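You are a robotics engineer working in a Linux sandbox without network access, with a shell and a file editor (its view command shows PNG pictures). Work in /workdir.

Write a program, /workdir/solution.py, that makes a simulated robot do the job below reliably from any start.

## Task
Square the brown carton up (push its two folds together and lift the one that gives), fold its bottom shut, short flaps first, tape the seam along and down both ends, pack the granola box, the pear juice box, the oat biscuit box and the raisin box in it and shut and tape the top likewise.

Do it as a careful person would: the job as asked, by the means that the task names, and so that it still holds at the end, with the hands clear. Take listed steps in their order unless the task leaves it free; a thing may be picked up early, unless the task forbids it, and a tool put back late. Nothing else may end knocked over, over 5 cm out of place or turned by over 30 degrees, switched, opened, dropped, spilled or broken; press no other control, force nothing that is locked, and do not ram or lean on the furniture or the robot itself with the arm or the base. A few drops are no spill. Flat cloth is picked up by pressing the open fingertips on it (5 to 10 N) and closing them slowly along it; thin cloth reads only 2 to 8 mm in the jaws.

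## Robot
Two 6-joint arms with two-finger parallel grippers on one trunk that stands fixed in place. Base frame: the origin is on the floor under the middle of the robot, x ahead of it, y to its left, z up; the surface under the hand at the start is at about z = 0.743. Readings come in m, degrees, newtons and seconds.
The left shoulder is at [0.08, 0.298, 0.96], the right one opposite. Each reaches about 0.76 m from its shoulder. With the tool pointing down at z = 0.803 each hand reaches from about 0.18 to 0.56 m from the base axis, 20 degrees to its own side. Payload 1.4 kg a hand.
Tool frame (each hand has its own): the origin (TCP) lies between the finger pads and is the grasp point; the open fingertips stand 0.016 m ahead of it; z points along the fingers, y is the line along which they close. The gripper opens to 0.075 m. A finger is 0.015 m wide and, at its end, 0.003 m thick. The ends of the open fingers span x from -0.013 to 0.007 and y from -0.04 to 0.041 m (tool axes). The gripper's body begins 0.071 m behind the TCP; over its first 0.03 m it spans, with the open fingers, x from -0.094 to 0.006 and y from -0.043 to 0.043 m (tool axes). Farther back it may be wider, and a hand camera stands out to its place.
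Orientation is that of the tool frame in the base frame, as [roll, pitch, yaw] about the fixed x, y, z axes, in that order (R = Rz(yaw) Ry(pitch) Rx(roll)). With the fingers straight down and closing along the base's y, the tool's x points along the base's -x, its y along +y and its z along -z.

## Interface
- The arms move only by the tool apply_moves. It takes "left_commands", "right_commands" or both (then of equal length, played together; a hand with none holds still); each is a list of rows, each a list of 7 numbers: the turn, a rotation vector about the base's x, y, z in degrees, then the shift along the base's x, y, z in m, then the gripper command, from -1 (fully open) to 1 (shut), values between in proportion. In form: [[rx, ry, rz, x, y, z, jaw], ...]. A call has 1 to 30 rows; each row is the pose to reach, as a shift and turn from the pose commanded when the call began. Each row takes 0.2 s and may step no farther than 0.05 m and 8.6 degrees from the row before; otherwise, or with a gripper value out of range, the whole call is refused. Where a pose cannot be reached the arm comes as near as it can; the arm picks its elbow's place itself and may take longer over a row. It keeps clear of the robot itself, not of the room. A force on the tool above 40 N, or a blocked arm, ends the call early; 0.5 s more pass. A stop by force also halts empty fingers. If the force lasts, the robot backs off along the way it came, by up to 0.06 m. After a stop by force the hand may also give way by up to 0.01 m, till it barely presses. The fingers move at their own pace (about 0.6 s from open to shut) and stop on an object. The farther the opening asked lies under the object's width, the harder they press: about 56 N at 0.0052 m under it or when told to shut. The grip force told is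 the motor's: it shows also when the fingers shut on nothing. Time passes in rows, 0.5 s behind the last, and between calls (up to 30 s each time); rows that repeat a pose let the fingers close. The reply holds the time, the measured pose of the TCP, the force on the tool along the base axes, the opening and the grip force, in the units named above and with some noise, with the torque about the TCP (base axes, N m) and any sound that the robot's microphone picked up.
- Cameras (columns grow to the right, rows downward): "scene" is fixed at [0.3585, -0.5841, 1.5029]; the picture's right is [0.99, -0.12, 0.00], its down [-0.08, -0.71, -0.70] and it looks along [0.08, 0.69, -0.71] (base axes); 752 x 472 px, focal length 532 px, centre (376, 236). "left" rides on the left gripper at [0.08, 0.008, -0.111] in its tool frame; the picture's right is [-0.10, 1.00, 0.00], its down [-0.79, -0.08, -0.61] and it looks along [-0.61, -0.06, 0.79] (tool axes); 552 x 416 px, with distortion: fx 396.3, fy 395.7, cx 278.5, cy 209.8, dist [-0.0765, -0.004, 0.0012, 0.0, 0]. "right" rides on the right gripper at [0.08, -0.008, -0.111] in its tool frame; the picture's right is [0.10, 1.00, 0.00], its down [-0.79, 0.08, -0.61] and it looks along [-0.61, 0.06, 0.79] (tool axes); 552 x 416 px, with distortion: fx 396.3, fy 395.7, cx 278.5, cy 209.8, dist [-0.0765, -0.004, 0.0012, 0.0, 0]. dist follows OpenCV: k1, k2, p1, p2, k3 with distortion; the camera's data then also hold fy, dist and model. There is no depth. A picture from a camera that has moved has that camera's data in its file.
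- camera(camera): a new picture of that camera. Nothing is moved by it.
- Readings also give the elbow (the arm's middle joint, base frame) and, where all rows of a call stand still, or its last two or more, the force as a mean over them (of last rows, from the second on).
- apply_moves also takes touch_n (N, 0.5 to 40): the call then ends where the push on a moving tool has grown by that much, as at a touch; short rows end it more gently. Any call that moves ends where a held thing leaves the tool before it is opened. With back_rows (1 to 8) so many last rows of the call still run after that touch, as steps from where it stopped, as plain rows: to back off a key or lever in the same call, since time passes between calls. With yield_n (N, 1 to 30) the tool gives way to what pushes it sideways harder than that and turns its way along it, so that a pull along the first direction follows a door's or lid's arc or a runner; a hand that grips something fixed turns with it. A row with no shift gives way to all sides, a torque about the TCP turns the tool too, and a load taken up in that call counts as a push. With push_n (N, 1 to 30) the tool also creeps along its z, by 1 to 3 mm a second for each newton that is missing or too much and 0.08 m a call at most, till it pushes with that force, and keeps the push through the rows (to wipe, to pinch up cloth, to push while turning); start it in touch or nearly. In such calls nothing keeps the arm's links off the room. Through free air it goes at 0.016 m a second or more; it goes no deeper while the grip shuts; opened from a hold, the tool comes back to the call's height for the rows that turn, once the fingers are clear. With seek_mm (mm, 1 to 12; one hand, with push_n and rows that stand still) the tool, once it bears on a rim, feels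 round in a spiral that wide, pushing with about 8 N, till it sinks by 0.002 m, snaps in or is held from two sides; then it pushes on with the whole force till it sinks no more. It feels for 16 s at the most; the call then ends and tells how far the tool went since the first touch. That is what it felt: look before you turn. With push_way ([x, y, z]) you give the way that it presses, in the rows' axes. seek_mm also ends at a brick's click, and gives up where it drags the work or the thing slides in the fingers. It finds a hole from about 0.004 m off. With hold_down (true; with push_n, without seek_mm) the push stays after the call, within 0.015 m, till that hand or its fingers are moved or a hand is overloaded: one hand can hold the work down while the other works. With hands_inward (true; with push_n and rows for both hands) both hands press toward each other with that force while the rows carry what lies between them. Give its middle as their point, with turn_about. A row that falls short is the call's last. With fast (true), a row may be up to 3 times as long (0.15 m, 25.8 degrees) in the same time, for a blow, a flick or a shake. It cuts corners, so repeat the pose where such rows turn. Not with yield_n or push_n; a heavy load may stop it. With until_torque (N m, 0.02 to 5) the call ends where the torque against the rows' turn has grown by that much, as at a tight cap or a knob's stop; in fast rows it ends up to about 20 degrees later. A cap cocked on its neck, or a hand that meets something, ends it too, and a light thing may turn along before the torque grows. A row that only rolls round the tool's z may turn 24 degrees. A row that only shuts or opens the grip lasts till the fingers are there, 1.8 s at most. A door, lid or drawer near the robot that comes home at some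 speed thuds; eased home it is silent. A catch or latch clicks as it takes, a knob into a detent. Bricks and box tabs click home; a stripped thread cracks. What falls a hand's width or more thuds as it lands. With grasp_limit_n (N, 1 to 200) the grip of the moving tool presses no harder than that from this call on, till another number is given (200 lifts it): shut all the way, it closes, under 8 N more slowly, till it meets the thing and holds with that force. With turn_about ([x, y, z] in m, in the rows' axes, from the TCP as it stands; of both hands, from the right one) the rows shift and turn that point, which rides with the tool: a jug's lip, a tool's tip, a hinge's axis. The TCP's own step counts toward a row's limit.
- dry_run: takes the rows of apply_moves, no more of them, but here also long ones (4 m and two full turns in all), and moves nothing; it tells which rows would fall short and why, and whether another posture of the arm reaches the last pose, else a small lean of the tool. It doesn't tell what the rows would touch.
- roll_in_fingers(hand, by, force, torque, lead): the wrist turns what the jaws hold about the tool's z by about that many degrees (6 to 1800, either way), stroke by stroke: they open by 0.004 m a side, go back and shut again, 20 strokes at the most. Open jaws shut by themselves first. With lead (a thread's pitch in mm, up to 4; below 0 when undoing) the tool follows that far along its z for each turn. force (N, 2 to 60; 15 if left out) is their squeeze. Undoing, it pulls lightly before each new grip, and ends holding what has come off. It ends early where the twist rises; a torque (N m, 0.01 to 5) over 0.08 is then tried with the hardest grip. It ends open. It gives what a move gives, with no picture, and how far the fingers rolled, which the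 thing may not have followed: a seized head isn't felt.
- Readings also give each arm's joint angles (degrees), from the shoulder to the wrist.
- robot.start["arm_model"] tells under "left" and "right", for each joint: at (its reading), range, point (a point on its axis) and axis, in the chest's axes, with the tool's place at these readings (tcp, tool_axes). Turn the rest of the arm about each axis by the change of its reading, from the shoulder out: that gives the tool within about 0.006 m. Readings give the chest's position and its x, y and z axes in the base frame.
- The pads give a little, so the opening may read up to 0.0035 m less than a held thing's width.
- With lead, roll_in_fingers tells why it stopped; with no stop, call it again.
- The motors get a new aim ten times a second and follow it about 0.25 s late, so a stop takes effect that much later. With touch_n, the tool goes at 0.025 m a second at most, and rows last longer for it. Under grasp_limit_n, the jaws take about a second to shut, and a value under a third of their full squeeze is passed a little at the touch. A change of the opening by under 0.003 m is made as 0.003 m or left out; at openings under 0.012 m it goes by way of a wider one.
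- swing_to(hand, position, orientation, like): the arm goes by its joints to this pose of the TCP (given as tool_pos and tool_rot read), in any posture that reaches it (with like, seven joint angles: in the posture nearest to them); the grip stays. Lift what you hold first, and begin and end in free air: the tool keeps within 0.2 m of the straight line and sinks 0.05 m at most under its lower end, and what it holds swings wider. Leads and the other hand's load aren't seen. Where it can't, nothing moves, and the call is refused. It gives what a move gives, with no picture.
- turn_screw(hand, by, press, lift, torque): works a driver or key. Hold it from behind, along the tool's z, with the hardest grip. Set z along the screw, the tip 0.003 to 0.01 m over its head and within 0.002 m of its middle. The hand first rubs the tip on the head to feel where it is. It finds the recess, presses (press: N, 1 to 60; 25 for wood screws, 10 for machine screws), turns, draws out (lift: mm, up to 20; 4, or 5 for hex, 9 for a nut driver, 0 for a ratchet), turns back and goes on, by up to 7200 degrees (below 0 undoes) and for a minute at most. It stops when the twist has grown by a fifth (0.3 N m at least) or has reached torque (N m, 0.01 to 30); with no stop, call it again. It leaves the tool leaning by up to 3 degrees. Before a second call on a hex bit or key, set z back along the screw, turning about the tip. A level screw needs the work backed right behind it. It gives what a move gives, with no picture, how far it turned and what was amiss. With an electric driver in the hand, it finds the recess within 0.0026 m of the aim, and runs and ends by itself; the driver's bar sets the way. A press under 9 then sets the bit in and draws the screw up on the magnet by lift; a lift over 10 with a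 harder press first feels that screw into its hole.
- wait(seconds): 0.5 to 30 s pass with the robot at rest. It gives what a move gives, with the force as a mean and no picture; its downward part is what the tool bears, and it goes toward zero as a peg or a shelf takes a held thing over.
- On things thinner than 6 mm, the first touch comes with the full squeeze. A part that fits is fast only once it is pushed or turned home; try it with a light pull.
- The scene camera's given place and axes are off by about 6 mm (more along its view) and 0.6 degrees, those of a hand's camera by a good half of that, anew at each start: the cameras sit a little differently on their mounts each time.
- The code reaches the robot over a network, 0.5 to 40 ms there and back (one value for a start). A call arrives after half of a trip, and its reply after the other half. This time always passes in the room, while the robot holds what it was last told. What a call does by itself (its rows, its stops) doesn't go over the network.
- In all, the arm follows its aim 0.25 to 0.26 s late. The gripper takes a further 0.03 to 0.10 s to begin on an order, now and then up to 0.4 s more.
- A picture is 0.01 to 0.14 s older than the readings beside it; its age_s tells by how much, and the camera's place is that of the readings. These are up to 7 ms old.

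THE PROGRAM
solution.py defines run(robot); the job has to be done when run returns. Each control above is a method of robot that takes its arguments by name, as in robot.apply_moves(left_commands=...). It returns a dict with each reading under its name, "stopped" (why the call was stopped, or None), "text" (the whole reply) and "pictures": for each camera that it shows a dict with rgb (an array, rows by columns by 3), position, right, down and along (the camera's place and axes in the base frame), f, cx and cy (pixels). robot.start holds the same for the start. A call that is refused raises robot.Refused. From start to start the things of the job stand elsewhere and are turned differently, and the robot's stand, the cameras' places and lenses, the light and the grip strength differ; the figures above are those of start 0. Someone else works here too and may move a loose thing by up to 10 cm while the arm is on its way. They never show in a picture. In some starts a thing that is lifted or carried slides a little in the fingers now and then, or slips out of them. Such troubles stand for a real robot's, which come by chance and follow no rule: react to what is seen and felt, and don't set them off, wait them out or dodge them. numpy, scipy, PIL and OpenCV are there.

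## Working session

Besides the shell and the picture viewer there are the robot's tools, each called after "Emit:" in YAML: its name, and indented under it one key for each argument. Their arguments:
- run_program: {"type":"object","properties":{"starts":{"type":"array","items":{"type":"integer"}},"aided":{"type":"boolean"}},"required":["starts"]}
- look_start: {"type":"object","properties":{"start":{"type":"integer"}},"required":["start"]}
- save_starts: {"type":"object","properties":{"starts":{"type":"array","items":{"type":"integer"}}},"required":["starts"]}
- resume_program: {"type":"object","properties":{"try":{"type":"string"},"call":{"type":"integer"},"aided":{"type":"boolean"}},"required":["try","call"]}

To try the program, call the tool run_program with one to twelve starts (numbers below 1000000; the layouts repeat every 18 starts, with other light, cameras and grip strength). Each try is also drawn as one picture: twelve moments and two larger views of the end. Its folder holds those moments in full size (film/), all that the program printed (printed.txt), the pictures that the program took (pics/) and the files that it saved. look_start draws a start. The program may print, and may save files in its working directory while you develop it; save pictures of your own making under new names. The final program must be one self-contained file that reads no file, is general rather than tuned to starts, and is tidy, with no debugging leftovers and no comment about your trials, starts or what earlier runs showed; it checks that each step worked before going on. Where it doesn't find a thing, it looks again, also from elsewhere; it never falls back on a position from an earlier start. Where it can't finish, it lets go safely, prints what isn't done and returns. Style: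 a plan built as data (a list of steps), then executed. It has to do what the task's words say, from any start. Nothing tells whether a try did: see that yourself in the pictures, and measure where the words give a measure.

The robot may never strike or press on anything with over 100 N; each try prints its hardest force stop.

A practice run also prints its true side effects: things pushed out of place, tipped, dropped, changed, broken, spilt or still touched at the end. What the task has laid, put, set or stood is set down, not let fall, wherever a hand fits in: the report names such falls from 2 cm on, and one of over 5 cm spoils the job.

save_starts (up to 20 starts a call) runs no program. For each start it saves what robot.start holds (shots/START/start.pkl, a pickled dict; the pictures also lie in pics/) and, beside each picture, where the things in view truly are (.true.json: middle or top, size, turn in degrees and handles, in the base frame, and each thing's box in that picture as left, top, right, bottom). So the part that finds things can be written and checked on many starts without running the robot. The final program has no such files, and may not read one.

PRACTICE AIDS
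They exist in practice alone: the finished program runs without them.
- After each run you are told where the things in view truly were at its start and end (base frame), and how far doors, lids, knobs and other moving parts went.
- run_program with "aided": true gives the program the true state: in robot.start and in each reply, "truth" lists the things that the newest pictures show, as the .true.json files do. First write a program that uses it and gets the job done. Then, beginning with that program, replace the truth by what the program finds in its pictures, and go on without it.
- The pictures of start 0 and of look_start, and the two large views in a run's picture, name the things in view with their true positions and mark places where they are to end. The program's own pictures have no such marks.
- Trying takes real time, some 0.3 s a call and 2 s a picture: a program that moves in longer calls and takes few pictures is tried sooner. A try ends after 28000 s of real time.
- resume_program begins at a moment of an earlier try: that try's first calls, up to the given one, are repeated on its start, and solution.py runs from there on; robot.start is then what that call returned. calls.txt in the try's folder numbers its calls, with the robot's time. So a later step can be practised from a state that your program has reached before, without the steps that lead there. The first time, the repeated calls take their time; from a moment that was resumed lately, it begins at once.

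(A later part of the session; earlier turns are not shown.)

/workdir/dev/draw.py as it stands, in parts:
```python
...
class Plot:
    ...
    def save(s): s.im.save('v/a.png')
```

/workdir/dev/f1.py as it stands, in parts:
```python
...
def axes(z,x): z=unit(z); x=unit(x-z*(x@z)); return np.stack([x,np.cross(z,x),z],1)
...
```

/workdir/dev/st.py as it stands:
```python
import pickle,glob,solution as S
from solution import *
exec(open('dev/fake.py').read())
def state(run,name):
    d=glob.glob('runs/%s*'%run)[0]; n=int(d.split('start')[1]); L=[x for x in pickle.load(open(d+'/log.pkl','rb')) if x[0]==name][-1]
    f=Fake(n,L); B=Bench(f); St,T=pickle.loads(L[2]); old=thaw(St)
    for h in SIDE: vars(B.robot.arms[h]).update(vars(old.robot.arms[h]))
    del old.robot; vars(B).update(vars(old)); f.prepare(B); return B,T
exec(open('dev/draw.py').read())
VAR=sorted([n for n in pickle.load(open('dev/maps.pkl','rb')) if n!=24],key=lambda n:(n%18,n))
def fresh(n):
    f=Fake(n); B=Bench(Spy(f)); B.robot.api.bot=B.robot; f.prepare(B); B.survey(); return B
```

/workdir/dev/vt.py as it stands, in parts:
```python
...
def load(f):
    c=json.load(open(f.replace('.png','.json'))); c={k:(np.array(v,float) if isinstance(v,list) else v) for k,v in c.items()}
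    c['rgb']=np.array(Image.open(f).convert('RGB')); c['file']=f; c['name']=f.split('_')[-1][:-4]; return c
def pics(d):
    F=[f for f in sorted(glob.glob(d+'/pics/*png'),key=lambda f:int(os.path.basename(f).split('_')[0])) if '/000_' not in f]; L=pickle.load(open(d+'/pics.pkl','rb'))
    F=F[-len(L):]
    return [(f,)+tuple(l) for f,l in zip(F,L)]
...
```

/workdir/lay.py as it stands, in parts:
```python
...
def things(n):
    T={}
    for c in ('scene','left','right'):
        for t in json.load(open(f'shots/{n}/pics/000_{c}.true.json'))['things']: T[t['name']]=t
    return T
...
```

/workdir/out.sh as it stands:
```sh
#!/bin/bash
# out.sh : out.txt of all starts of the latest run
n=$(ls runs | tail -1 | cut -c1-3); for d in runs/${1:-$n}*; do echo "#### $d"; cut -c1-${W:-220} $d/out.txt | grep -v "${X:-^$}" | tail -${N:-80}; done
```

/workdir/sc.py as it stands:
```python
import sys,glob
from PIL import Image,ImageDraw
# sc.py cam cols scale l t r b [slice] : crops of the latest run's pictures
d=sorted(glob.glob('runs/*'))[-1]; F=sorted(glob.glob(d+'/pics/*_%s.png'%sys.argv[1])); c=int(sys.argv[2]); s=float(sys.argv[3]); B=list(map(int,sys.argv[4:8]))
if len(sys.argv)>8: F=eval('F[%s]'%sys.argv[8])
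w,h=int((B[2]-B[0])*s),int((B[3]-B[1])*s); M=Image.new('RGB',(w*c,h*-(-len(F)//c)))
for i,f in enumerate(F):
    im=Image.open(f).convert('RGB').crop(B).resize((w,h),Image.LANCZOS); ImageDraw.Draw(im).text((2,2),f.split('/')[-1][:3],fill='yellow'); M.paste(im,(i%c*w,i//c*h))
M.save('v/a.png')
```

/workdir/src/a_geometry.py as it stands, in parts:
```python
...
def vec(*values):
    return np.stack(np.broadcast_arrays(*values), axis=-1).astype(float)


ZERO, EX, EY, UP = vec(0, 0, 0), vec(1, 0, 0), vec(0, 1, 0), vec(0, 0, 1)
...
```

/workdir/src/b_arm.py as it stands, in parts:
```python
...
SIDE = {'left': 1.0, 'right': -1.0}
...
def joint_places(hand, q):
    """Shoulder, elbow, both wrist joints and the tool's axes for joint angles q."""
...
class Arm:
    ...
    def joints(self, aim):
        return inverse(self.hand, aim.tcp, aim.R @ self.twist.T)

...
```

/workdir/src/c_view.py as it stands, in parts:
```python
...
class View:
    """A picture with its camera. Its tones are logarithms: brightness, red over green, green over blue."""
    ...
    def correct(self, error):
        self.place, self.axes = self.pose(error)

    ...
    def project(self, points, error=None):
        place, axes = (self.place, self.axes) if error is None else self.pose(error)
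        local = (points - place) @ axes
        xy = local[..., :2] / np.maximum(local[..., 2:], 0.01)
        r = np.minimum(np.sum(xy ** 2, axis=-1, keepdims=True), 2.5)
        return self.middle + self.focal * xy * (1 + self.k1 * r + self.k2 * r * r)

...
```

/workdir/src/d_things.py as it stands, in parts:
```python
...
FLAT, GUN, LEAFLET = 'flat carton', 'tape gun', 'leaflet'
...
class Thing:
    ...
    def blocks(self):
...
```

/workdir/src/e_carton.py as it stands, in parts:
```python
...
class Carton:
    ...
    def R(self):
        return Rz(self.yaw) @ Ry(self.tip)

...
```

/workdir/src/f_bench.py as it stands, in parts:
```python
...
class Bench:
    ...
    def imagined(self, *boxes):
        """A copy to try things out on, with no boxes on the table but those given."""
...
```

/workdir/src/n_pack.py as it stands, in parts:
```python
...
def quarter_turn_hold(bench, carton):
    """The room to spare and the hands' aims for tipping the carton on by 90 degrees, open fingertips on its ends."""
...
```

Emit:
resume_program:
  try: "063_start14"
  call: 274
  aided: true

```text
start 14: the program ran to its end; ended at 536 s after 104 calls; force stops 0; side effects: none; picture: runs/068_start14/film.png
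truly, at the start (base frame, m): brown carton middle [0.406, -0.132, 0.732], turned -104.0 degrees; granola box middle [0.365, 0.134, 0.749], turned 25.0 degrees; brown carton inside top [0.362, -0.121, 0.819], turned -104.0 degrees; pear juice box middle [0.308, 0.313, 0.749], turned 147.0 degrees; oat biscuit box middle [0.606, 0.206, 0.746], turned 83.0 degrees; raisin box middle [0.521, 0.278, 0.743], turned 93.0 degrees; brown carton left bottom flap middle [0.327, -0.076, 0.739], turned to 0.0 degrees (shut 90.0, open 0.0); brown carton front bottom flap middle [0.315, -0.109, 0.732], turned to 0.0 degrees (shut 90.0, open 0.0); brown carton left wall middle [0.414, -0.098, 0.739], turned to 2.0 degrees (shut 90.0, open 0.0); brown carton back bottom flap middle [0.272, -0.274, 0.742], turned to 0.0 degrees (shut 90.0, open 0.0); brown carton right bottom flap middle [0.267, -0.309, 0.735], turned to -0.0 degrees (shut 90.0, open 0.0); brown carton back wall middle [0.363, -0.297, 0.742], turned to 178.0 degrees (shut 90.0, open 0.0); brown carton left top flap middle [0.502, -0.121, 0.739], turned to 0.0 degrees (shut 90.0, open 0.0); brown carton front top flap middle [0.497, -0.156, 0.732], turned to 0.0 degrees (shut 90.0, open 0.0); brown carton right wall middle [0.355, -0.331, 0.735], turned to 2.0 degrees (shut 90.0, open 0.0); brown carton back top flap middle [0.454, -0.32, 0.742], turned to 0.0 degrees (shut 90.0, open 0.0)
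truly, at the end (base frame, m): brown carton middle [0.448, -0.067, 0.783], turned -94.0 degrees; granola box middle [0.451, 0.376, 0.749], turned 11.0 degrees; pear juice box middle [0.308, 0.313, 0.749], turned 147.0 degrees; oat biscuit box middle [0.606, 0.206, 0.746], turned 83.0 degrees; raisin box middle [0.521, 0.278, 0.743], turned 93.0 degrees; brown carton back top flap middle [0.276, -0.055, 0.877], turned to 1.2 degrees (shut 90.0, open 0.0); brown carton right top flap middle [0.353, -0.182, 0.873], turned to 1.5 degrees (shut 90.0, open 0.0); brown carton left top flap middle [0.37, 0.059, 0.873], turned to 1.4 degrees (shut 90.0, open 0.0); brown carton right wall middle [0.353, -0.183, 0.783], turned to 89.9 degrees (shut 90.0, open 0.0); brown carton back wall middle [0.275, -0.055, 0.783], turned to 90.1 degrees (shut 90.0, open 0.0); brown carton front top flap middle [0.448, -0.067, 0.877], turned to 0.0 degrees (shut 90.0, open 0.0); brown carton right bottom flap middle [0.356, -0.14, 0.736], turned to 89.8 degrees (shut 90.0, open 0.0); brown carton left wall middle [0.37, 0.06, 0.783], turned to 89.9 degrees (shut 90.0, open 0.0); brown carton back bottom flap middle [0.318, -0.058, 0.732], turned to 90.0 degrees (shut 90.0, open 0.0); brown carton front bottom flap middle [0.405, -0.064, 0.732], turned to 90.0 degrees (shut 90.0, open 0.0); brown carton left bottom flap middle [0.367, 0.017, 0.736], turned to 89.8 degrees (shut 90.0, open 0.0)
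truly, parts that move: brown carton left bottom flap turns from 90 (shut) to 0 (open) degrees: 0 at the start, 0 to 89.8 on the way, 89.8 at the end; brown carton front bottom flap turns from 90 (shut) to 0 (open) degrees: 0 at the start, 0 to 90.2 on the way, 90 at the end; brown carton left wall turns from 90 (shut) to 0 (open) degrees: 2 at the start, 2 to 90 on the way, 89.9 at the end; brown carton back bottom flap turns from 90 (shut) to 0 (open) degrees: 0 at the start, 0 to 90.2 on the way, 90 at the end; brown carton right bottom flap turns from 90 (shut) to 0 (open) degrees: -0 at the start, -0 to 89.9 on the way, 89.8 at the end; brown carton back wall turns from 90 (shut) to 0 (open) degrees: 178 at the start, 90 to 178 on the way, 90.1 at the end; brown carton left top flap turns from 90 (shut) to 0 (open) degrees: 0 at the start, 0 to 2.2 on the way, 1.4 at the end; brown carton front top flap turns from 90 (shut) to 0 (open) degrees: 0 at the start, -0.1 to 1.3 on the way, 0 at the end
```

```bash
cd /workdir && ./out.sh
```

```text
#### runs/068_start14
-- 175 20 -1 9 0.075 0 [4, 134] [5, 6] [4, 134] [12, 13] 
-- 175 25 -1 9 0.075 0 [4, 134] [7, 5] [4, 134] [16, 15] 
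-- 200 20 -1 9 0.075 0 [3, 134] [3, 3] [3, 134] [16, 15] 
-- 110 40 -1 9 0.075 0 [3, 143] [5, 5] [4, 151] [14, 14] 
-- 175 20 1 9 0.075 0 [7, 137] [3, 7] [8, 149] [14, 19] 
   see#13 t=413 [ 0.468 -0.058] yaw 1 skew -0 n2 f-2 l0 r1 sup 0.50/124 | err [-1. -0.  1.] -0 wall 90.0 bb=90 fb=90 lb=90 rb=90
== mark upside 413.3 cpu 2
  > choose_station (0.47 -0.06 1) -> (0.42 -0.06 -10) spare 0.020
  > pick_up granola box (0.36 0.13 25) off 0.000 dip 90
   locate granola box 13 0.89 23
   spot granola box gran 0,-3,-1 | pear -1,-3,-0 | oat  -2,-8,-2 | rais -1,-6,-3 | tape -1,-0,0 | leaf -3,-4,0 | z 2
  > put_down (0.45 0.37 11)
  > plan_shift (0.47 -0.06 1) -> (0.42 -0.06 -10)
   see#18 t=450 [ 0.423 -0.059] yaw -10 skew -0 n2 f-1 l1 r1 sup 0.46/114 | err [-1. -0.  1.] -0 wall 90.0 bb=90 fb=90 lb=90 rb=90
   peek#19 t=467 | err [ 1. -1.  3.] -2 wall 90.0 bb=90 fb=90 lb=90 rb=90
   see#22 t=476 [ 0.418 -0.06 ] yaw -8 skew -1 n-2 f-0 l1 r1 sup 0.68/140 | err [-3. -2.  3.] -0 wall 90.0 bb=90 fb=90 lb=90 rb=90
  > choose_station (0.42 -0.06 -8) -> (0.36 -0.06 -10) spare 0.014
  > plan_shift (0.42 -0.06 -8) -> (0.36 -0.06 -10)
   see#25 t=493 [ 0.393 -0.063] yaw -9 skew -0 n-2 f-0 l4 r1 sup 0.67/144 | err [-3.  0.  3.] -1 wall 90.0 bb=90 fb=90 lb=90 rb=90
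  > plan_shift (0.39 -0.06 -9) -> (0.36 -0.06 -10)
   see#28 t=508 [ 0.362 -0.06 ] yaw -9 skew -1 n-2 f-0 l1 r1 sup 0.66/137 | err [-3. -1.  3.] -0 wall 90.0 bb=90 fb=90 lb=90 rb=90
   !! 523.1 apply_moves ['the right forearm leant on something, up to 17 N']
   !! 524.8 apply_moves ['the right forearm leant on something, up to 33 N', 'hardest press of base, trunk or arm so far: 33 N']
   peek#29 t=525 | err [ -4.   9. -18.] -6 wall 89.9 fb=90 lb=90 lt=2
   !! 526.8 apply_moves ['the right forearm leant on something, up to 34 N', 'hardest press of base, trunk or arm so far: 34 N']
   !! 534.5 apply_moves ['the right forearm leant on something, up to 27 N', 'hardest press of base, trunk or arm so far: 34 N']
   !! 536.0 apply_moves ['hardest press of base, trunk or arm so far: 34 N']
   see#32 t=536 [ 0.36  -0.062] yaw -4 skew 0 n3 f-0 l2 r3 sup 0.53/144 | err [-1. -0.  2.] -0 wall 89.9 bb=90 fb=90 lb=90 rb=90
== mark flip 536.0 cpu 9
== mark end 536.0 cpu 9
```

```bash
cd /workdir && python3 sc.py scene 3 0.8 100 40 700 472 -3: && cat > /tmp/e.py <<'E'
exec(open('dev/st.py').read())
B,T=state('068_start14','upside')
c=replace(B.carton,place=vec(.362,-.06,B.z),yaw=-9,tip=-90)
sp,st=quarter_turn_hold(B.imagined(),c); print(sp)
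for h in SIDE:
  a=B.robot.arms[h]; q=a.joints(st[-1][h])[0]; print(h,q.round(), st[-1][h].R[:,2]); print((np.array(joint_places(h,q)[:4])-B.z*UP).round(3))
print([ (b.centre-B.z*UP,b.size) for b in B.things[GUN].blocks()])
E
python3 /tmp/e.py; grep -n "leant" -r runs/*/out.txt | cut -c1-150 | head -20; cat runs/068_start14/printed.txt
```

```text
0.009165940747017175
left [ -9.  59.  97.  52.  71. -90.] [-0.301 -0.915 -0.268]
[[0.08  0.297 0.227]
 [0.304 0.262 0.362]
 [0.455 0.239 0.16 ]
 [0.419 0.245 0.095]]
right [-14.  55. 116.  57. -66.  78.] [-0.047  0.97  -0.237]
[[ 0.079 -0.305  0.227]
 [ 0.29  -0.358  0.377]
 [ 0.383 -0.382  0.143]
 [ 0.33  -0.368  0.094]]
[(array([ 0.381, -0.53 ,  0.029]), array([0.125, 0.022, 0.026])), (array([ 0.431, -0.416,  0.029]), array([0.1  , 0.1  , 0.058])), (array([ 0.515, -0.372,  0.029]), array([0.075, 0.055, 0.058]))]
runs/068_start14/out.txt:22:   !! 523.1 apply_moves ['the right forearm leant on something, up to 17 N']
runs/068_start14/out.txt:23:   !! 524.8 apply_moves ['the right forearm leant on something, up to 33 N', 'hardest press of base, trunk or arm so far: 
runs/068_start14/out.txt:25:   !! 526.8 apply_moves ['the right forearm leant on something, up to 34 N', 'hardest press of base, trunk or arm so far: 
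runs/068_start14/out.txt:26:   !! 534.5 apply_moves ['the right forearm leant on something, up to 27 N', 'hardest press of base, trunk or arm so far: 
```

View /workdir/v/a.png

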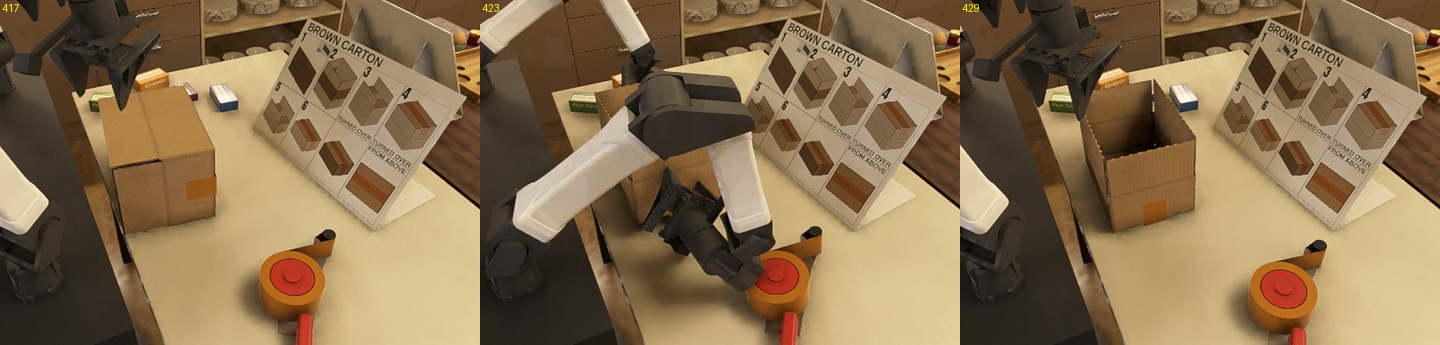

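```bash
cd /workdir && cat dev/st.py && sed -n 1,75p src/c_view.py
```

```text
import pickle,glob,solution as S
from solution import *
exec(open('dev/fake.py').read())
def state(run,name):
    d=glob.glob('runs/%s*'%run)[0]; n=int(d.split('start')[1]); L=[x for x in pickle.load(open(d+'/log.pkl','rb')) if x[0]==name][-1]
    f=Fake(n,L); B=Bench(f); St,T=pickle.loads(L[2]); old=thaw(St)
    for h in SIDE: vars(B.robot.arms[h]).update(vars(old.robot.arms[h]))
    del old.robot; vars(B).update(vars(old)); f.prepare(B); return B,T
exec(open('dev/draw.py').read())
VAR=sorted([n for n in pickle.load(open('dev/maps.pkl','rb')) if n!=24],key=lambda n:(n%18,n))
def fresh(n):
    f=Fake(n); B=Bench(Spy(f)); B.robot.api.bot=B.robot; f.prepare(B); B.survey(); return B

# ---------------------------------------------------------------- pictures

# Outlines of the two fingers in the left hand's picture, shut and fully open.
FINGERS_SHUT = np.array([[(283, 160), (268, 205), (190, 315), (185, 350), (292, 350)],
                         [(283, 160), (298, 205), (378, 315), (392, 350), (288, 350)]])
FINGERS_OPEN = np.array([[(175, 180), (148, 215), (40, 325), (25, 350), (182, 350)],
                         [(387, 160), (420, 200), (530, 290), (552, 350), (405, 350)]])
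TO_TONES = np.array([[0.35, 0.45, 0.2], [1, -1, 0], [0, 1, -1]], np.float32)


class View:
    """A picture with its camera. Its tones are logarithms: brightness, red over green, green over blue."""

    def __init__(self, camera, picture, opening=0.0, balls=None):
        self.camera, self.balls = camera, balls
        self.place = vec(*picture['position'])
        self.axes = unit(np.array([picture[k] for k in ('right', 'down', 'along')], float)).T
        self.focal = vec(picture['f'], picture.get('fy', picture['f']))
        self.middle = vec(picture['cx'], picture['cy']) - 0.5
        self.k1, self.k2 = picture.get('dist', (0, 0))[:2]
        smooth = cv2.GaussianBlur(np.asarray(picture['rgb'], np.float32), (0, 0), 0.8)
        self.tones = np.log(smooth + 10) @ TO_TONES.T
        self.free = np.ones(smooth.shape[:2], np.uint8)
        if camera in SIDE:
            self.free[342:] = 0
            for finger in FINGERS_SHUT + (FINGERS_OPEN - FINGERS_SHUT) * opening / FULL_OPENING:
                outline = np.int32([(278 + (u - 278) * SIDE[camera], v) for u, v in finger])
                cv2.fillPoly(self.free, [outline], 0)
                cv2.polylines(self.free, [outline], True, 0, 26)

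    def pose(self, error):
        """The camera's place and axes with an error (turn, shift; in its own axes) taken into account."""
        pivot = vec(0, -0.005, 0.137) * (self.camera in SIDE)
        axes = self.axes @ from_rotvec(error[:3])
        return self.place + self.axes @ (pivot + error[3:]) - axes @ pivot, axes

    def correct(self, error):
        self.place, self.axes = self.pose(error)

    def ignore(self, panels):
        for outline in np.int32(np.clip(self.project(panels), -9999, 9999)):
            cv2.fillPoly(self.free, [outline], 0)

    def project(self, points, error=None):
        place, axes = (self.place, self.axes) if error is None else self.pose(error)
        local = (points - place) @ axes
        xy = local[..., :2] / np.maximum(local[..., 2:], 0.01)
        r = np.minimum(np.sum(xy ** 2, axis=-1, keepdims=True), 2.5)
        return self.middle + self.focal * xy * (1 + self.k1 * r + self.k2 * r * r)

    def at_height(self, pixels, z):
        """Where the rays through pixels meet a level plane."""
        xy = seen = (pixels - self.middle) / self.focal
        for _ in range(4):
            r = np.sum(xy ** 2, axis=-1, keepdims=True)
            xy = seen / (1 + self.k1 * r + self.k2 * r * r)
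        rays = xy @ self.axes[:, :2].T + self.axes[:, 2]
        return self.place + rays * (z - self.place[2]) / np.minimum(rays[..., 2:], -0.02)

    def shows(self, points):
        """Which points lie in the picture and are not hidden by the robot."""
        flat = points.reshape(-1, 3)
        u, v = np.rint(np.clip(self.project(flat), -9, 9999)).astype(int).T
        rows, columns = self.free.shape
        shown = (u > 2) & (v > 2) & (u < columns - 3) & (v < rows - 3)
        shown[shown] = self.free[v[shown], u[shown]]
        if self.balls is not None:
            rays, centres = flat[shown] - self.place, self.balls[:, :3] - self.place
            length = np.linalg.norm(rays, axis=1, keepdims=True)
            along = rays / length @ centres.T
            hit = np.sum(centres ** 2, axis=1) - along ** 2 < (self.balls[:, 3] + 0.012) ** 2
            shown[shown] = ~np.any(hit & (along > 0) & (along < length), axis=1)
        return shown.reshape(points.shape[:-1])
```

```bash
cd /workdir && cat > dev/ov.py <<'E'
# overlay of arm balls on scene pictures: ov([(run,index),...])
import json
from PIL import Image,ImageDraw
def pic_of(d,i):
    P=pickle.load(open(d+'/pics.pkl','rb'))[0]; F=sorted(f for f in glob.glob(d+'/pics/*.png') if '/000_' not in f); F=F[len(F)-len(P):]
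    j=json.load(open(F[i][:-3]+'json')); j['rgb']=np.array(Image.open(F[i]).convert('RGB')); return P[i],j,F[i]
def ov(L,s=2,W=200,cols=4):
    M=Image.new('RGB',(W*s*cols,W*s*-(-len(L)//cols)))
    for k,(run,i) in enumerate(L):
        p,j,f=pic_of(glob.glob('runs/%s*'%run)[0],i); v=View('scene',j); v.correct(p[3]['error']); b=p[3]['balls']
        c=v.project(b[-8,:3]).astype(int); im=Image.fromarray(j['rgb']).point(lambda x:255*(x/255)**.6).crop((*(c-W//2),*(c+W//2))).resize((W*s,W*s),Image.LANCZOS); D=ImageDraw.Draw(im)
        for x in b[len(b)//2+10:]:
            u=(v.project(x[:3])-c+W//2)*s; r=x[3]*v.focal[0]/((x[:3]-v.place)@v.axes[:,2])*s; D.ellipse((*(u-r),*(u+r)),outline='cyan')
        D.text((2,2),f[5:],fill='yellow'); M.paste(im,(k%cols*W*s,k//cols*W*s))
    M.save('v/a.png')
E
cat > /tmp/e.py <<'E'
exec(open('dev/st.py').read()); exec(open('dev/ov.py').read())
ov([('068',28),('068',18),('068',0),('068',6),('065',0),('065',5),('065',9),('067',18)])
E
head -c 600 runs/068_start14/pics/423_scene.json; python3 /tmp/e.py && echo ok
```

```text
{"position": [0.1229, -0.7735, 1.4079], "right": [0.8986, -0.4387, 0.0], "down": [-0.2732, -0.5595, -0.7825], "along": [0.3433, 0.7032, -0.6226], "f": 568.0, "cx": 376.0, "cy": 236.0, "age_s": 0.089}ok
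```

View /workdir/v/a.png

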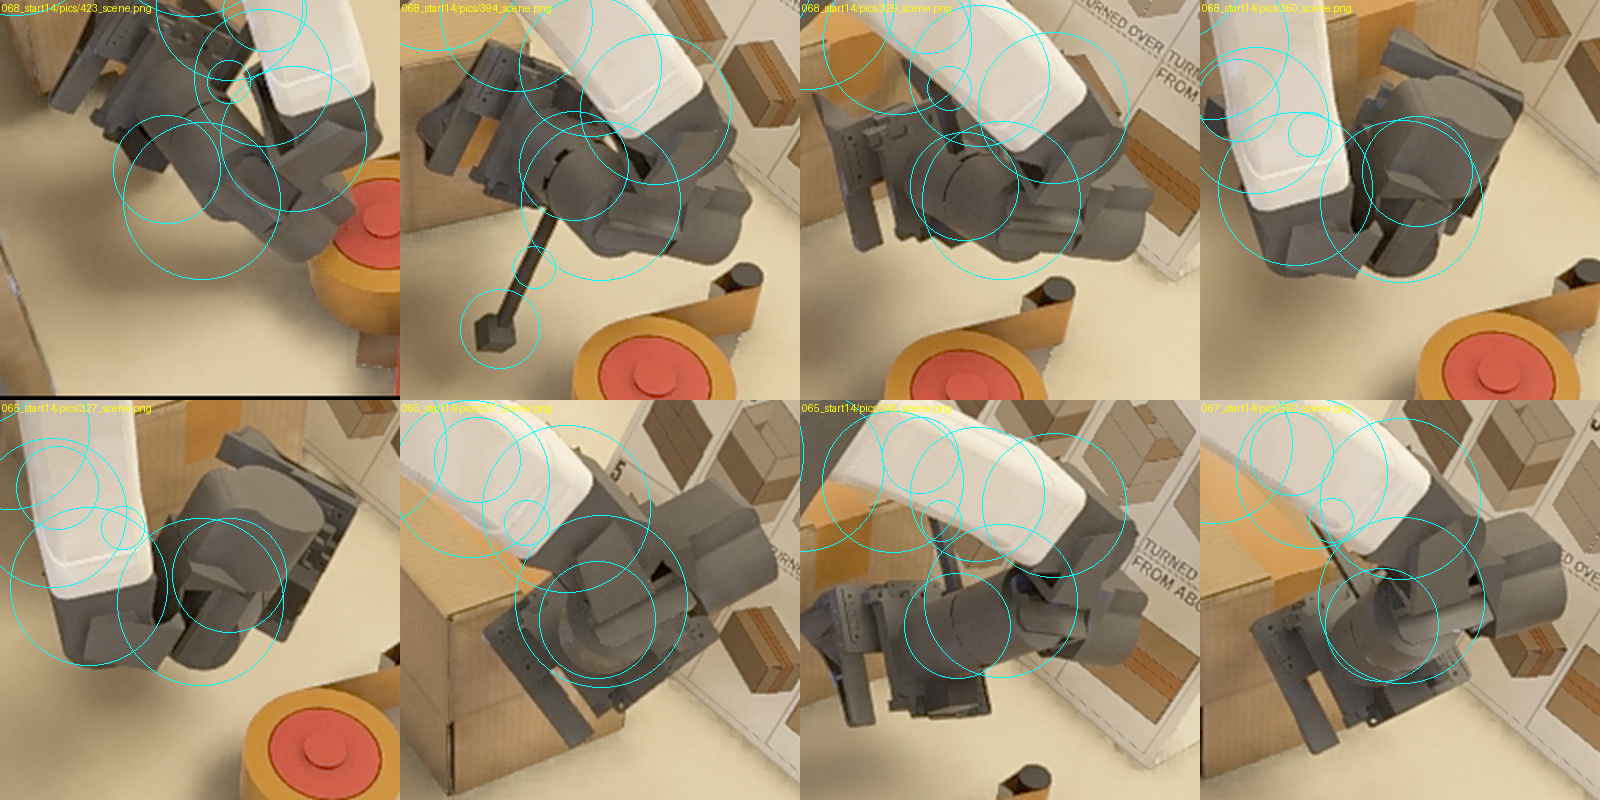

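```bash
cd /workdir && cat ed.py dev/fake.py && cat src/i_fold.py src/j_handle.py src/k_tape.py src/l_boxes.py
```

```text
import glob
def sub(f,a,b):
    f=glob.glob('/workdir/src/%s_*'%f)[0] if len(f)==1 else f
    s=open(f).read(); assert s.count(a)==1,(f,s.count(a),a); open(f,'w').write(s.replace(a,b))
def redef(f,head,new):
    """replace the def/class that starts with `head` (incl. its indentation) by new"""
    f=glob.glob('/workdir/src/%s_*'%f)[0] if len(f)==1 else f
    L=open(f).read().split('\n'); I=[i for i,l in enumerate(L) if l.startswith(head)]; assert len(I)==1,(f,head,I); i=I[0]; d=len(head)-len(head.lstrip()); j=i+1
    while j<len(L) and (not L[j].strip() or len(L[j])-len(L[j].lstrip())>d): j+=1
    while not L[j-1].strip(): j-=1
    open(f,'w').write('\n'.join(L[:i]+new.strip('\n').split('\n')+L[j:]))
class Fake:
    Refused=KeyError
    def __init__(s,n,L=None):
        s.n=n; s.L=L; s.d=pickle.load(open(f'shots/{n if n<108 else n%18}/start.pkl','rb')); s.d['text']='time_s'
        if L: s.d=dict(pickle.loads(L[2])[0]['robot']['reply'],pictures=s.d['pictures'],text='time_s')
        s.start=dict(s.d)
    def prepare(s,B):
        s.B=B
        def survey():
            th,tab,_=pickle.load(open('dev/maps.pkl','rb'))[s.n]; B.table=S.Block(**tab); B.things={k:S.Thing(k,*v) for k,v in th.items()}
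            f=B.things.pop(S.FLAT); B.z=f.place[2]; B.carton=S.Carton(f.place,S.wrap(f.yaw+90)); B.gun_home=B.things.get(S.GUN); B.look()
        B.survey=survey
        B.find=lambda name,*a,**k: B.things[name]
    def apply_moves(s,**k):
        for h in S.SIDE:
            if h+'_commands' in k:
                a=s.B.robot.arms[h]; p,R=S.forward(h,a.q); s.d[h+'_tool_pos']=p; s.d[h+'_tool_rot']=S.Rotation.from_matrix(R).as_euler('xyz',degrees=True)
                w=[0.0217 if n==S.GUN else S.SIZE[n][1]-0.003 for n,t in s.B.things.items() if t.blocks()[0].distance(p)<0.005]
                s.d[h+'_opening']=a.opening or (s.d[h+'_opening'] if a.weight else w[0] if w else 0.0027); n=len(k[h+'_commands'])
        s.d['time_s']=round(s.d['time_s']+0.2*n+0.5,1)
        return dict(s.d)
    def camera(s,**k): return dict(s.d)
    wait=swing_to=camera


# ---------------------------------------------------------------- folding the flaps

def astride(carton, angle, roll, force=0.0, gap=0.003):
    """Both open hands astride the near long flap, the inner finger of each on a short flap."""
    stage = {}
    for hand, side in SIDE.items():
        spot, normal = carton.on_flap(hand, angle, 0.066 - 0.017 * np.clip(angle / 100, 0, 1), -0.033)
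        stage[hand] = Aim(spot + gap * normal, Rz(carton.yaw) @ slant(-68 * side, 27, -roll * side),
                          -force * normal, vec(-0.003, side * (FULL_OPENING / 2 + 0.002), 0.014))
    return stage


def fold_short_flaps(bench):
    """Fold both short flaps in; then roll the hands, so that the near long flap comes over and keeps them down."""
    robot, carton = bench.robot, bench.carton
    start = min(0, carton.flaps['left'], carton.flaps['right'])
    robot.travel(bench.obstacles(), FULL_OPENING, **astride(carton, start, 20, gap=0.045))
    robot.move(step=0.015, rest=0, **astride(carton, start, 20, gap=0.012))
    robot.follow([astride(carton, angle, 20 + max(0, angle) / 7, 4 if angle < 20 else 5) for angle in np.linspace(start, 108, 7)],
                 step=0.01)
    peek(bench, 'scene')
    robot.follow([astride(carton, angle, roll, 7) for angle, roll in ((108, 50), (110, 70), (114, 85))], step=0.01, turn=5)
    peek(bench, 'scene', 'left', 'right')
    robot.grip(left=0.04, right=0.04)
    robot.wait(2.5)
    peek(bench, 'scene', 'left', 'right')
    robot.grip(left=FULL_OPENING, right=FULL_OPENING)
    held = astride(carton, 95, 85)
    robot.follow([held, each(held, lambda aim: aim.shifted(-0.1 * aim.R[:, 2]))], step=0.012)
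    bench.carton = carton.folded(left=86.0, right=86.0, near=28.0)
    bench.look((0.015, 5, 2, 10), flaps=WALLS)


def on_long_flap(carton, name, tool, angle, radius=0.074, force=0.0, gap=0.0):
    spot, normal = carton.on_flap(name, angle, radius)
    return replace(tool, p=spot + (0.002 + gap) * normal, force=-force * normal)


def long_flap_tools(bench, carton):
    """The room to spare and each hand's posture: shut left fingertips on the far side, open right ones on the near.

    The upper right finger pushes the near flap down, and the lower one ends up in front of the near wall.
    """
    swivel, dip, roll = combinations(range(-75, 76, 15), range(15, 66, 10), range(-90, 91, 30))
    aside, steep = combinations(range(-20, 21, 10), (52, 58, 64))
    choices = {'left': (Aim(ZERO, slant(carton.yaw + 180 + swivel, dip, roll)), np.abs(swivel) + np.abs(dip - 35)),
               'right': (Aim(ZERO, slant(carton.yaw + aside, steep, 90), point=TIP + 0.039 * EY), np.abs(aside) + np.abs(steep - 58))}
    tools, least, other = {}, 1.0, None
    for hand, name in (('right', 'near'), ('left', 'far')):
        candidates, awkward = choices[hand]
        tests = [(on_long_flap(carton, name, candidates, angle, radius),
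                  bench.surroundings() + carton.folded(near=angle, far=angle).blocks(), other)
                 for angle, radius in ((0, 0.0 if hand == 'left' else 0.074), (0, 0.074), (50, 0.074), (90, 0.06))]
        spare = bench.robot.comfort(hand, tests, FULL_OPENING * (hand == 'right'))
        best = np.argmax(np.minimum(spare, 1.5 * ENOUGH) - awkward / 30000)
        tools[hand], least, other = candidates[best], min(least, spare[best]), bench.robot.arms[hand].joints(tests[-1][0][best])[0]
    return least, tools


def fold_against(bench, hand, name, tool, brace):
    """Fold a long flap, pushing harder where it sticks, while the other hand takes up the push at the aim `brace`."""
    robot, carton, other = bench.robot, bench.carton, OTHER[hand]
    crease, outward = carton.on_flap(name, 0, 0)
    angle, radius, force, slid = carton.flaps[name], 0.074, 4.5, ZERO
    for _ in range(15):
        aim = on_long_flap(carton, name, tool, angle + 10 + angle / 12, radius, force)
        robot.move(step=0.008, **{hand: aim.shifted(slid, aim.force), other: replace(brace, force=brace.force - aim.force * LEVEL)})
        slid = ((robot.place(other) - brace.p) @ outward) * outward
        tip = robot.place(hand) - crease - slid
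        gained = angle_of(tip[2], -tip @ outward) - angle
        angle, force = angle + gained, np.clip(force + (8 - gained) / 4, 4, 11)
        radius = np.clip(radius + 0.7 * (0.072 - math.hypot(tip[2], tip @ outward)), 0.062, 0.082)
        peek(bench, 'scene', 'left'); tips(bench, angle, force, radius * 1000)
        if angle > 58:
            bench.carton = replace(carton, place=carton.place + slid).folded(**{name: 50.0})
            return bench.carton
    raise Failed(f'the {name} flap does not fold')


def fold_long_flaps(bench):
    """Fold the near long flap, which keeps the short ones out of the way of the far one; then crease both."""
    robot, carton = bench.robot, bench.carton
    spare, tools = long_flap_tools(bench, carton)
    print(spare)

    def near(*where, **how):
        return on_long_flap(bench.carton, 'near', tools['right'], *where, **how)

    def far(*where, **how):
        return on_long_flap(bench.carton, 'far', tools['left'], *where, **how)

    robot.grip(left=0.0, right=FULL_OPENING)
    robot.travel(bench.obstacles(), left=far(0, 0, gap=0.03), right=near(carton.flaps['near'], gap=0.03))
    robot.move(step=0.012, left=far(0, 0, gap=0.01), right=near(carton.flaps['near'], gap=0.012))
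    robot.settle(*SIDE)
    fold_against(bench, 'right', 'near', tools['right'], far(0, 0))
    robot.move(step=0.008, rest=0, right=near(90, 0.056, 10), left=far(0, 0, gap=0.006))
    robot.move(step=0.015, right=near(90, 0.064, 10), left=[far(0, 0.02, gap=0.015), far(carton.flaps['far'], gap=0.012)])
    robot.settle('left')
    peek(bench, 'scene', 'left'); tips(bench)
    fold_against(bench, 'left', 'far', tools['left'], robot.aim('right'))
    robot.move(step=0.008, rest=15, left=far(90, 0.066, 9), right=near(90, 0.06, 9))
    peek(bench, 'scene', 'left', 'right'); tips(bench)
    robot.relax(*SIDE)
    robot.follow([{'left': far(angle, 0.068), 'right': near(angle, 0.058)} for angle in range(90, 10, -15)])
    bench.carton = bench.carton.folded(left=88.0, right=88.0)
    bench.look((0.015, 5, 2, 8), flaps=LONG_FLAPS)


# ---------------------------------------------------------------- picking things up and putting them down

@dataclass
class Grasp:
    """The tool's pose in the frame of the thing that it holds."""
    p: np.ndarray
    R: np.ndarray

    def __getitem__(self, index):
        return Grasp(self.p[index], self.R[index])

    def on(self, place, yaw):
        return Aim(place + turned(Rz(yaw), self.p), Rz(yaw) @ self.R, point=ZERO)

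    def in_tool(self, point):
        return (point - self.p) @ self.R


def jaws_for(name):
    """How wide the jaws read on a thing, how far they open for it and how hard they may press."""
    if name == GUN:
        return HANDLE_SIZE[1], 0.06, 200
    return SIZE[name][1] - 0.003, FULL_OPENING, 12


def load_of(name, grasp):
    """A held thing's weight, its centre of mass and the balls that cover it, in the tool frame."""
    if name == GUN:
        balls = [(ROLL, 0.06, 0.015), (ROLLER + vec(-0.016, 0.01, 0), 0.034, 0.04),
                 (HANDLE - 0.04 * EX, 0.025, 0.02), (HANDLE + 0.01 * EX, 0.025, 0.02)]
        weight, middle = 3.5, vec(0.02, 0, ROLL[2])
    else:
        length, width, height = SIZE[name]
        balls = [(vec(x * (length - height), y * (width - height), height) / 2, height / 2 + 0.002, 0.025)
                 for x in (-1, 0, 1) for y in (-1, 1)]
        weight, middle = 0.8, height / 2 * UP
    return weight, grasp.in_tool(middle), [(*grasp.in_tool(centre), radius, leeway) for centre, radius, leeway in balls]


def lifted(aim):
    return aim.shifted(0.055 * UP - 0.01 * aim.R[..., 2])


def ease_of(bench, hand, thing, grasp):
    """The room to spare for taking a thing with a grasp, or for putting it down."""
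    aim, obstacles = grasp.on(thing.place, thing.yaw), bench.obstacles(thing.name)
    return bench.robot.comfort(hand, [(aim, obstacles), (lifted(aim), obstacles)], jaws_for(thing.name)[1])


def confirm(bench, hand, name):
    """A closer look at a thing that a hand is about to touch."""
    thing, seen = bench.things[name], bench.find(name, hand)
    if norm(seen.place - thing.place) > 0.02 or abs(seen.yaw - thing.yaw) > 10:
        raise Failed(f'the {name} has been moved')
    return seen


def pick_up(bench, hand, name, grasp):
    """Look at a thing closely, take it with a grasp and lift it off the table."""
    robot, thing = bench.robot, bench.things[name]
    width, opening, squeeze = jaws_for(name)
    hover = hover_over(bench, hand, grasp.on(thing.place, thing.yaw))
    robot.travel(bench.obstacles(), opening, **{OTHER[hand]: bench.resting(OTHER[hand]), hand: hover})
    thing = confirm(bench, hand, name)
    aim = grasp.on(thing.place, thing.yaw)
    robot.travel(bench.obstacles(name), **{hand: lifted(aim)})
    robot.settle(hand)
    robot.move(step=0.012, **{hand: aim})
    robot.grip(squeeze, **{hand: 0.0})
    if abs(robot.opening(hand) - width) > 0.005:
        raise Failed(f'the {name} does not sit in the jaws')
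    robot.arms[hand].carry(*load_of(name, grasp))
    robot.move(step=0.02, **{hand: lifted(aim)})


def hover_over(bench, hand, aim):
    """A pose near a grasp from which the hand's camera sees what is to be grasped."""
    rise, back, lean = combinations((0.07, 0.1, 0.13), (0, 0.03, 0.06, 0.09), range(-30, 31, 10))
    aims = Aim(aim.p + rise[:, None] * UP + back[:, None] * unit(aim.R[:, 0] * LEVEL), aim.R @ Ry(lean), point=ZERO)
    sight = unit(aim.p - aims.p - aims.R @ CAMERA)
    off_centre = norm(sight - aims.R @ vec(-0.5, 0, 0.866))
    spare = bench.robot.comfort(hand, [(aims, bench.obstacles())], FULL_OPENING)
    return aims[np.argmax(np.minimum(spare, ENOUGH) - 0.03 * off_centre - 0.1 * np.abs(rise - 0.1))]


def put_down(bench, hand, grasp, goal):
    """Set the held thing down as `goal` and let it go."""
    robot, aim = bench.robot, grasp.on(goal.place, goal.yaw)
    robot.travel(bench.obstacles(goal.name), pace=0.7, **{hand: lifted(aim)})
    robot.settle(hand)
    robot.move(step=0.008, rest=2, **{hand: aim.shifted(-0.002 * UP)})
    robot.arms[hand].carry()
    bench.things[goal.name] = goal
    robot.grip(**{hand: jaws_for(goal.name)[1]})
    robot.move(**{hand: lifted(aim)})


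# ---------------------------------------------------------------- taping

FETCHING = Grasp(vec(-0.08, HANDLE[1], 0.025), Ry(170))             # easy on the gun as it is found
TAPING = Grasp(vec(-0.06, HANDLE[1], 0.025), Ry(170) @ Rz(180))     # the only one with which the roller gets round
HANGING = np.array([[0, 0, -1], [0, -1, 0], [-1, 0, 0]])            # the gun's axes over a seam that runs along y
TAPE_DOWN = 0.065                                                   # how far the roller goes down each end


def roller_at(carton, along, down, bearing, lean, force=0.0, gap=0.0):
    """The aim for the roller on the seam; it lies off the carton by `bearing` from straight up."""
    normal = carton.R @ vec(0, sin(bearing), cos(bearing))
    spot = carton.at(0, along * (LENGTH + CARD) / 2, (HEIGHT + CARD) / 2 - down) + (ROLLER_RADIUS + gap) * normal
    return Aim(spot, carton.R @ Rx(lean) @ HANGING @ TAPING.R, -force * normal, TAPING.in_tool(ROLLER))


# The roller's way as (along, down, bearing, lean, force). It eases off round the edges, where it would shoot ahead.
UP_THE_END = [(-1, TAPE_DOWN, -90, 40, 5.5), (-1, 0.035, -90, 40, 5.5), (-1, 0.007, -90, 40, 5.5), (-1, 0.003, -90, 40, 1)]
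FIRST_HALF = [(-0.9, 0, 0, 37, 0.5), (-0.9, 0, 0, 37, 3), (-0.88, 0, 0, 34, 7),
              (-0.7, 0, 0, 18, 7), (-0.4, 0, 0, 0, 7), (-0.1, 0, 0, 0, 7)]
SECOND_HALF = [(0.2, 0, 0, 0, 7), (0.5, 0, 0, -10, 7), (0.75, 0, 0, -28, 7), (0.93, 0, 0, -42, 7), (0.98, 0, 0, -48, 1)]
DOWN_THE_END = [(1.04, 0.008, 90, -52, 0), (1.02, 0.018, 90, -52, 0), (1, 0.018, 90, -52, 5.5),
                (1, 0.04, 90, -52, 5.5), (1, TAPE_DOWN, 90, -52, 5.5)]


class Roller:
    """Runs the roller along the carton: it gives way across the surface and keeps to its line along it."""

    def __init__(self, bench):
        self.bench, self.felt, self.trim = bench, ZERO, ZERO

    def reaches(self, mark):
        robot, carton = self.bench.robot, self.bench.carton
        aim, normal = roller_at(carton, *mark), carton.R @ Rx(-mark[2]) @ UP
        robot.move(step=0.007, turn=5, right=aim.shifted(self.felt + self.trim, aim.force))
        miss = robot.place('right') - aim.p - self.felt
        roller_report(self, mark, miss)
        if norm(miss) > 0.016:
            self.trim = ZERO
            return False
        if norm(aim.force) > 5:
            self.felt = self.felt + 0.6 * (miss @ normal) * normal
        self.trim = self.trim - 0.6 * miss
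        self.trim = self.trim - (self.trim @ normal) * normal
        return True

    def run(self, marks):
        """Where the roller catches or slips, it is brought to the mark without pressure and pressed on again."""
        for mark in marks:
            if not (self.reaches(mark) or self.reaches(mark[:4]) and self.reaches(mark)):
                raise Failed('the roller has left its line')


def fetch_gun(bench):
    """Lay the gun where the right hand can take it for taping."""
    pick_up(bench, 'right', GUN, FETCHING)
    put_down(bench, 'right', FETCHING, bench.stations['gun'])


def tape_seam(bench):
    robot, carton = bench.robot, bench.carton
    pick_up(bench, 'right', GUN, TAPING)
    robot.travel(bench.obstacles(GUN), pace=0.8, right=roller_at(carton, *UP_THE_END[0][:4], gap=0.04))
    robot.settle('right')
    mark(bench, 'gun')
    hold_and_tape(bench)


def hold_and_tape(bench):
    robot, carton = bench.robot, bench.carton
    both = Aim(carton.at(0, 0.085, HEIGHT / 2 + CARD), slant(carton.yaw - 90, 55))
    robot.travel(bench.obstacles(GUN), FULL_OPENING, left=both.shifted(0.08 * UP))
    robot.move(step=0.01, left=[both.shifted(0.025 * UP, -10 * UP), both.shifted(ZERO, -18 * UP)])
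    bench.carton = carton = carton.folded(**dict.fromkeys(WALLS, 90.0))
    peek(bench, 'left', 'scene')
    roller = Roller(bench)
    roller.run(UP_THE_END + FIRST_HALF)
    edge = Aim(carton.at(0.07, 0.05, HEIGHT / 2 + CARD), slant(carton.yaw - 150, 25, -70))
    robot.move(left=both.shifted(0.04 * UP))
    robot.travel(bench.obstacles(GUN), 0.0, left=edge.shifted(0.035 * UP))
    robot.move(step=0.01, left=[edge.shifted(0.004 * UP), edge.shifted(ZERO, -15 * UP)])
    roller.run(SECOND_HALF + DOWN_THE_END)
    robot.move(step=0.012, right=roller_at(carton, *DOWN_THE_END[-1][:4], gap=0.035))
    robot.move(left=edge.shifted(0.04 * UP))
    robot.travel(bench.obstacles(GUN), FULL_OPENING, left=bench.lookout('left', carton.centre, 45))
    put_down(bench, 'right', TAPING, bench.things[GUN])
    bench.look()


# ---------------------------------------------------------------- moving the boxes on the table

BOX_LEAN, BOX_OFFSET = combinations((0, 10, 20, 25, 30, 35, 40, 45), (-0.015, 0, 0.015))


def box_grasps(name):
    """Grasps across a box's width, the fingers leaning toward its x."""
    return Grasp(vec(BOX_OFFSET, 0, max(SIZE[name][2] - 0.008, 0.021)), Ry(180 - BOX_LEAN))


def both_ways(box):
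    return [box, replace(box, yaw=box.yaw + 180)]


def ease_of_grasps(bench, box):
    return ease_of(bench, 'left', box, box_grasps(box.name))


def free_spots(bench, box, x, y, yaw):
    """How far a box would stay from all other things and from the table's edge at each of many poses."""
    along, across = combinations(np.linspace(-0.5, 0.5, 5), (-0.5, 0, 0.5))
    points = vec(x, y, bench.z + 0.01)[:, None] + turned(Rz(yaw)[..., None, :, :], vec(along, across, 0) * SIZE[box.name])
    others = bench.surroundings(box.name)[1:] + [bench.carton.footprint()]
    return np.minimum(distance_to(others, points), 3 * bench.from_edge(points)).min(axis=-1)


def drag_box(bench, box):
    """Draw a box to where the left hand can grasp it, with the fingertips of either hand on its top."""
    robot, homeward = bench.robot, heading(ARM_BASE['left'] - box.place)
    dip, roll, swivel = combinations((30, 40, 50, 60), (-70, -35, 0, 35, 70), (-20, 0, 20))
    options = []
    for length, aside in zip(*combinations((0.04, 0.08, 0.12, 0.16, 0.2, 0.25), range(-80, 81, 20))):
        shift = length * direction(homeward + aside)
        x, y, _ = (box.place + np.linspace(0, 1, 8)[:, None] * shift).T
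        gaps = free_spots(bench, box, x, y, box.yaw)
        if gaps.min() < min(0.01, gaps[0] - 0.002):
            continue
        goal = replace(box, place=box.place + shift)
        merit = min(max(ease_of_grasps(bench, way).max() for way in both_ways(goal)), ENOUGH) - length / 100
        for hand in SIDE:
            outward = unit((box.place - ARM_BASE[hand]) * LEVEL)
            top = box.at(SIZE[box.name] * (UP - 0.2 * outward @ Rz(box.yaw)))
            aims = Aim(top, slant(heading(outward) + swivel, dip, roll))
            spare = robot.comfort(hand, [(aims.shifted(by), bench.obstacles(box.name)) for by in (0.04 * UP, ZERO, shift / 2, shift)], 0.0)
            best = np.argmax(np.minimum(spare, ENOUGH) + (dip - np.abs(roll) / 5 - np.abs(swivel)) / 10000)
            if spare[best] > 0.004:
                options.append((merit + min(spare[best], ENOUGH) + dip[best] / 10000, hand, aims[best], shift))
    if not options:
        raise Failed(f'the {box.name} is out of reach')
    _, hand, aim, shift = max(options, key=lambda option: option[0])
    robot.travel(bench.obstacles(), 0.0, **{OTHER[hand]: bench.resting(OTHER[hand]), hand: aim.shifted(0.04 * UP)})
    aim = aim.shifted(confirm(bench, hand, box.name).place - box.place)
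    robot.settle(hand)
    robot.move(step=0.008, **{hand: [aim.shifted(0.004 * UP), aim.shifted(-0.002 * UP, -3 * UP)]})
    robot.move(step=0.012, **{hand: aim.shifted(shift - 0.002 * UP, unit(shift) - 3 * UP)})
    robot.move(**{hand: aim.shifted(shift + 0.04 * UP)})
    bench.things[box.name] = replace(box, place=box.place + shift)
    bench.find(box.name, hand)


def move_box(bench, name, suits):
    """Lay a box down clear of the carton and within easy reach of the left hand, where suits(box) holds."""
    for _ in range(3):
        box = bench.things[name]
        ease = [ease_of_grasps(bench, way) for way in both_ways(box)]
        if np.max(ease) > 0.004:
            break
        drag_box(bench, box)
        if suits(bench.things[name]):
            return
    else:
        raise Failed(f'the {name} cannot be grasped')
    x, y, aside = combinations(np.arange(0.2, 0.72, 0.025), np.arange(-0.15, 0.7, 0.025), range(-60, 91, 30))
    reach = vec(x, y, 0) - ARM_BASE['left'] * LEVEL
    gaps = free_spots(bench, box, x, y, heading(reach) + aside)
    merit = (3 * np.minimum(gaps, 0.05) + np.minimum(y, 0.27) - np.maximum(np.abs(norm(reach) - 0.42), 0.08)
             - np.abs(aside) / 2000 - 0.1 * norm(vec(x, y, bench.z) - box.place))
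    for i in [i for i in np.argsort(-merit) if gaps[i] > 0.02][:300]:
        goal = Thing(name, vec(x[i], y[i], bench.z), heading(reach[i]) + aside[i])
        spare = np.minimum(ease, ease_of_grasps(bench, goal) - 0.005)
        if spare.max() > 0.004 and suits(goal):
            way, best = np.unravel_index(np.argmax(np.minimum(spare, ENOUGH) - np.abs(BOX_OFFSET) / 5 - BOX_LEAN / 30000), spare.shape)
            bench.things[name] = both_ways(box)[way]
            pick_up(bench, 'left', name, box_grasps(name)[best])
            put_down(bench, 'left', box_grasps(name)[best], goal)
            return
    raise Failed(f'there is no place for the {name}')
```

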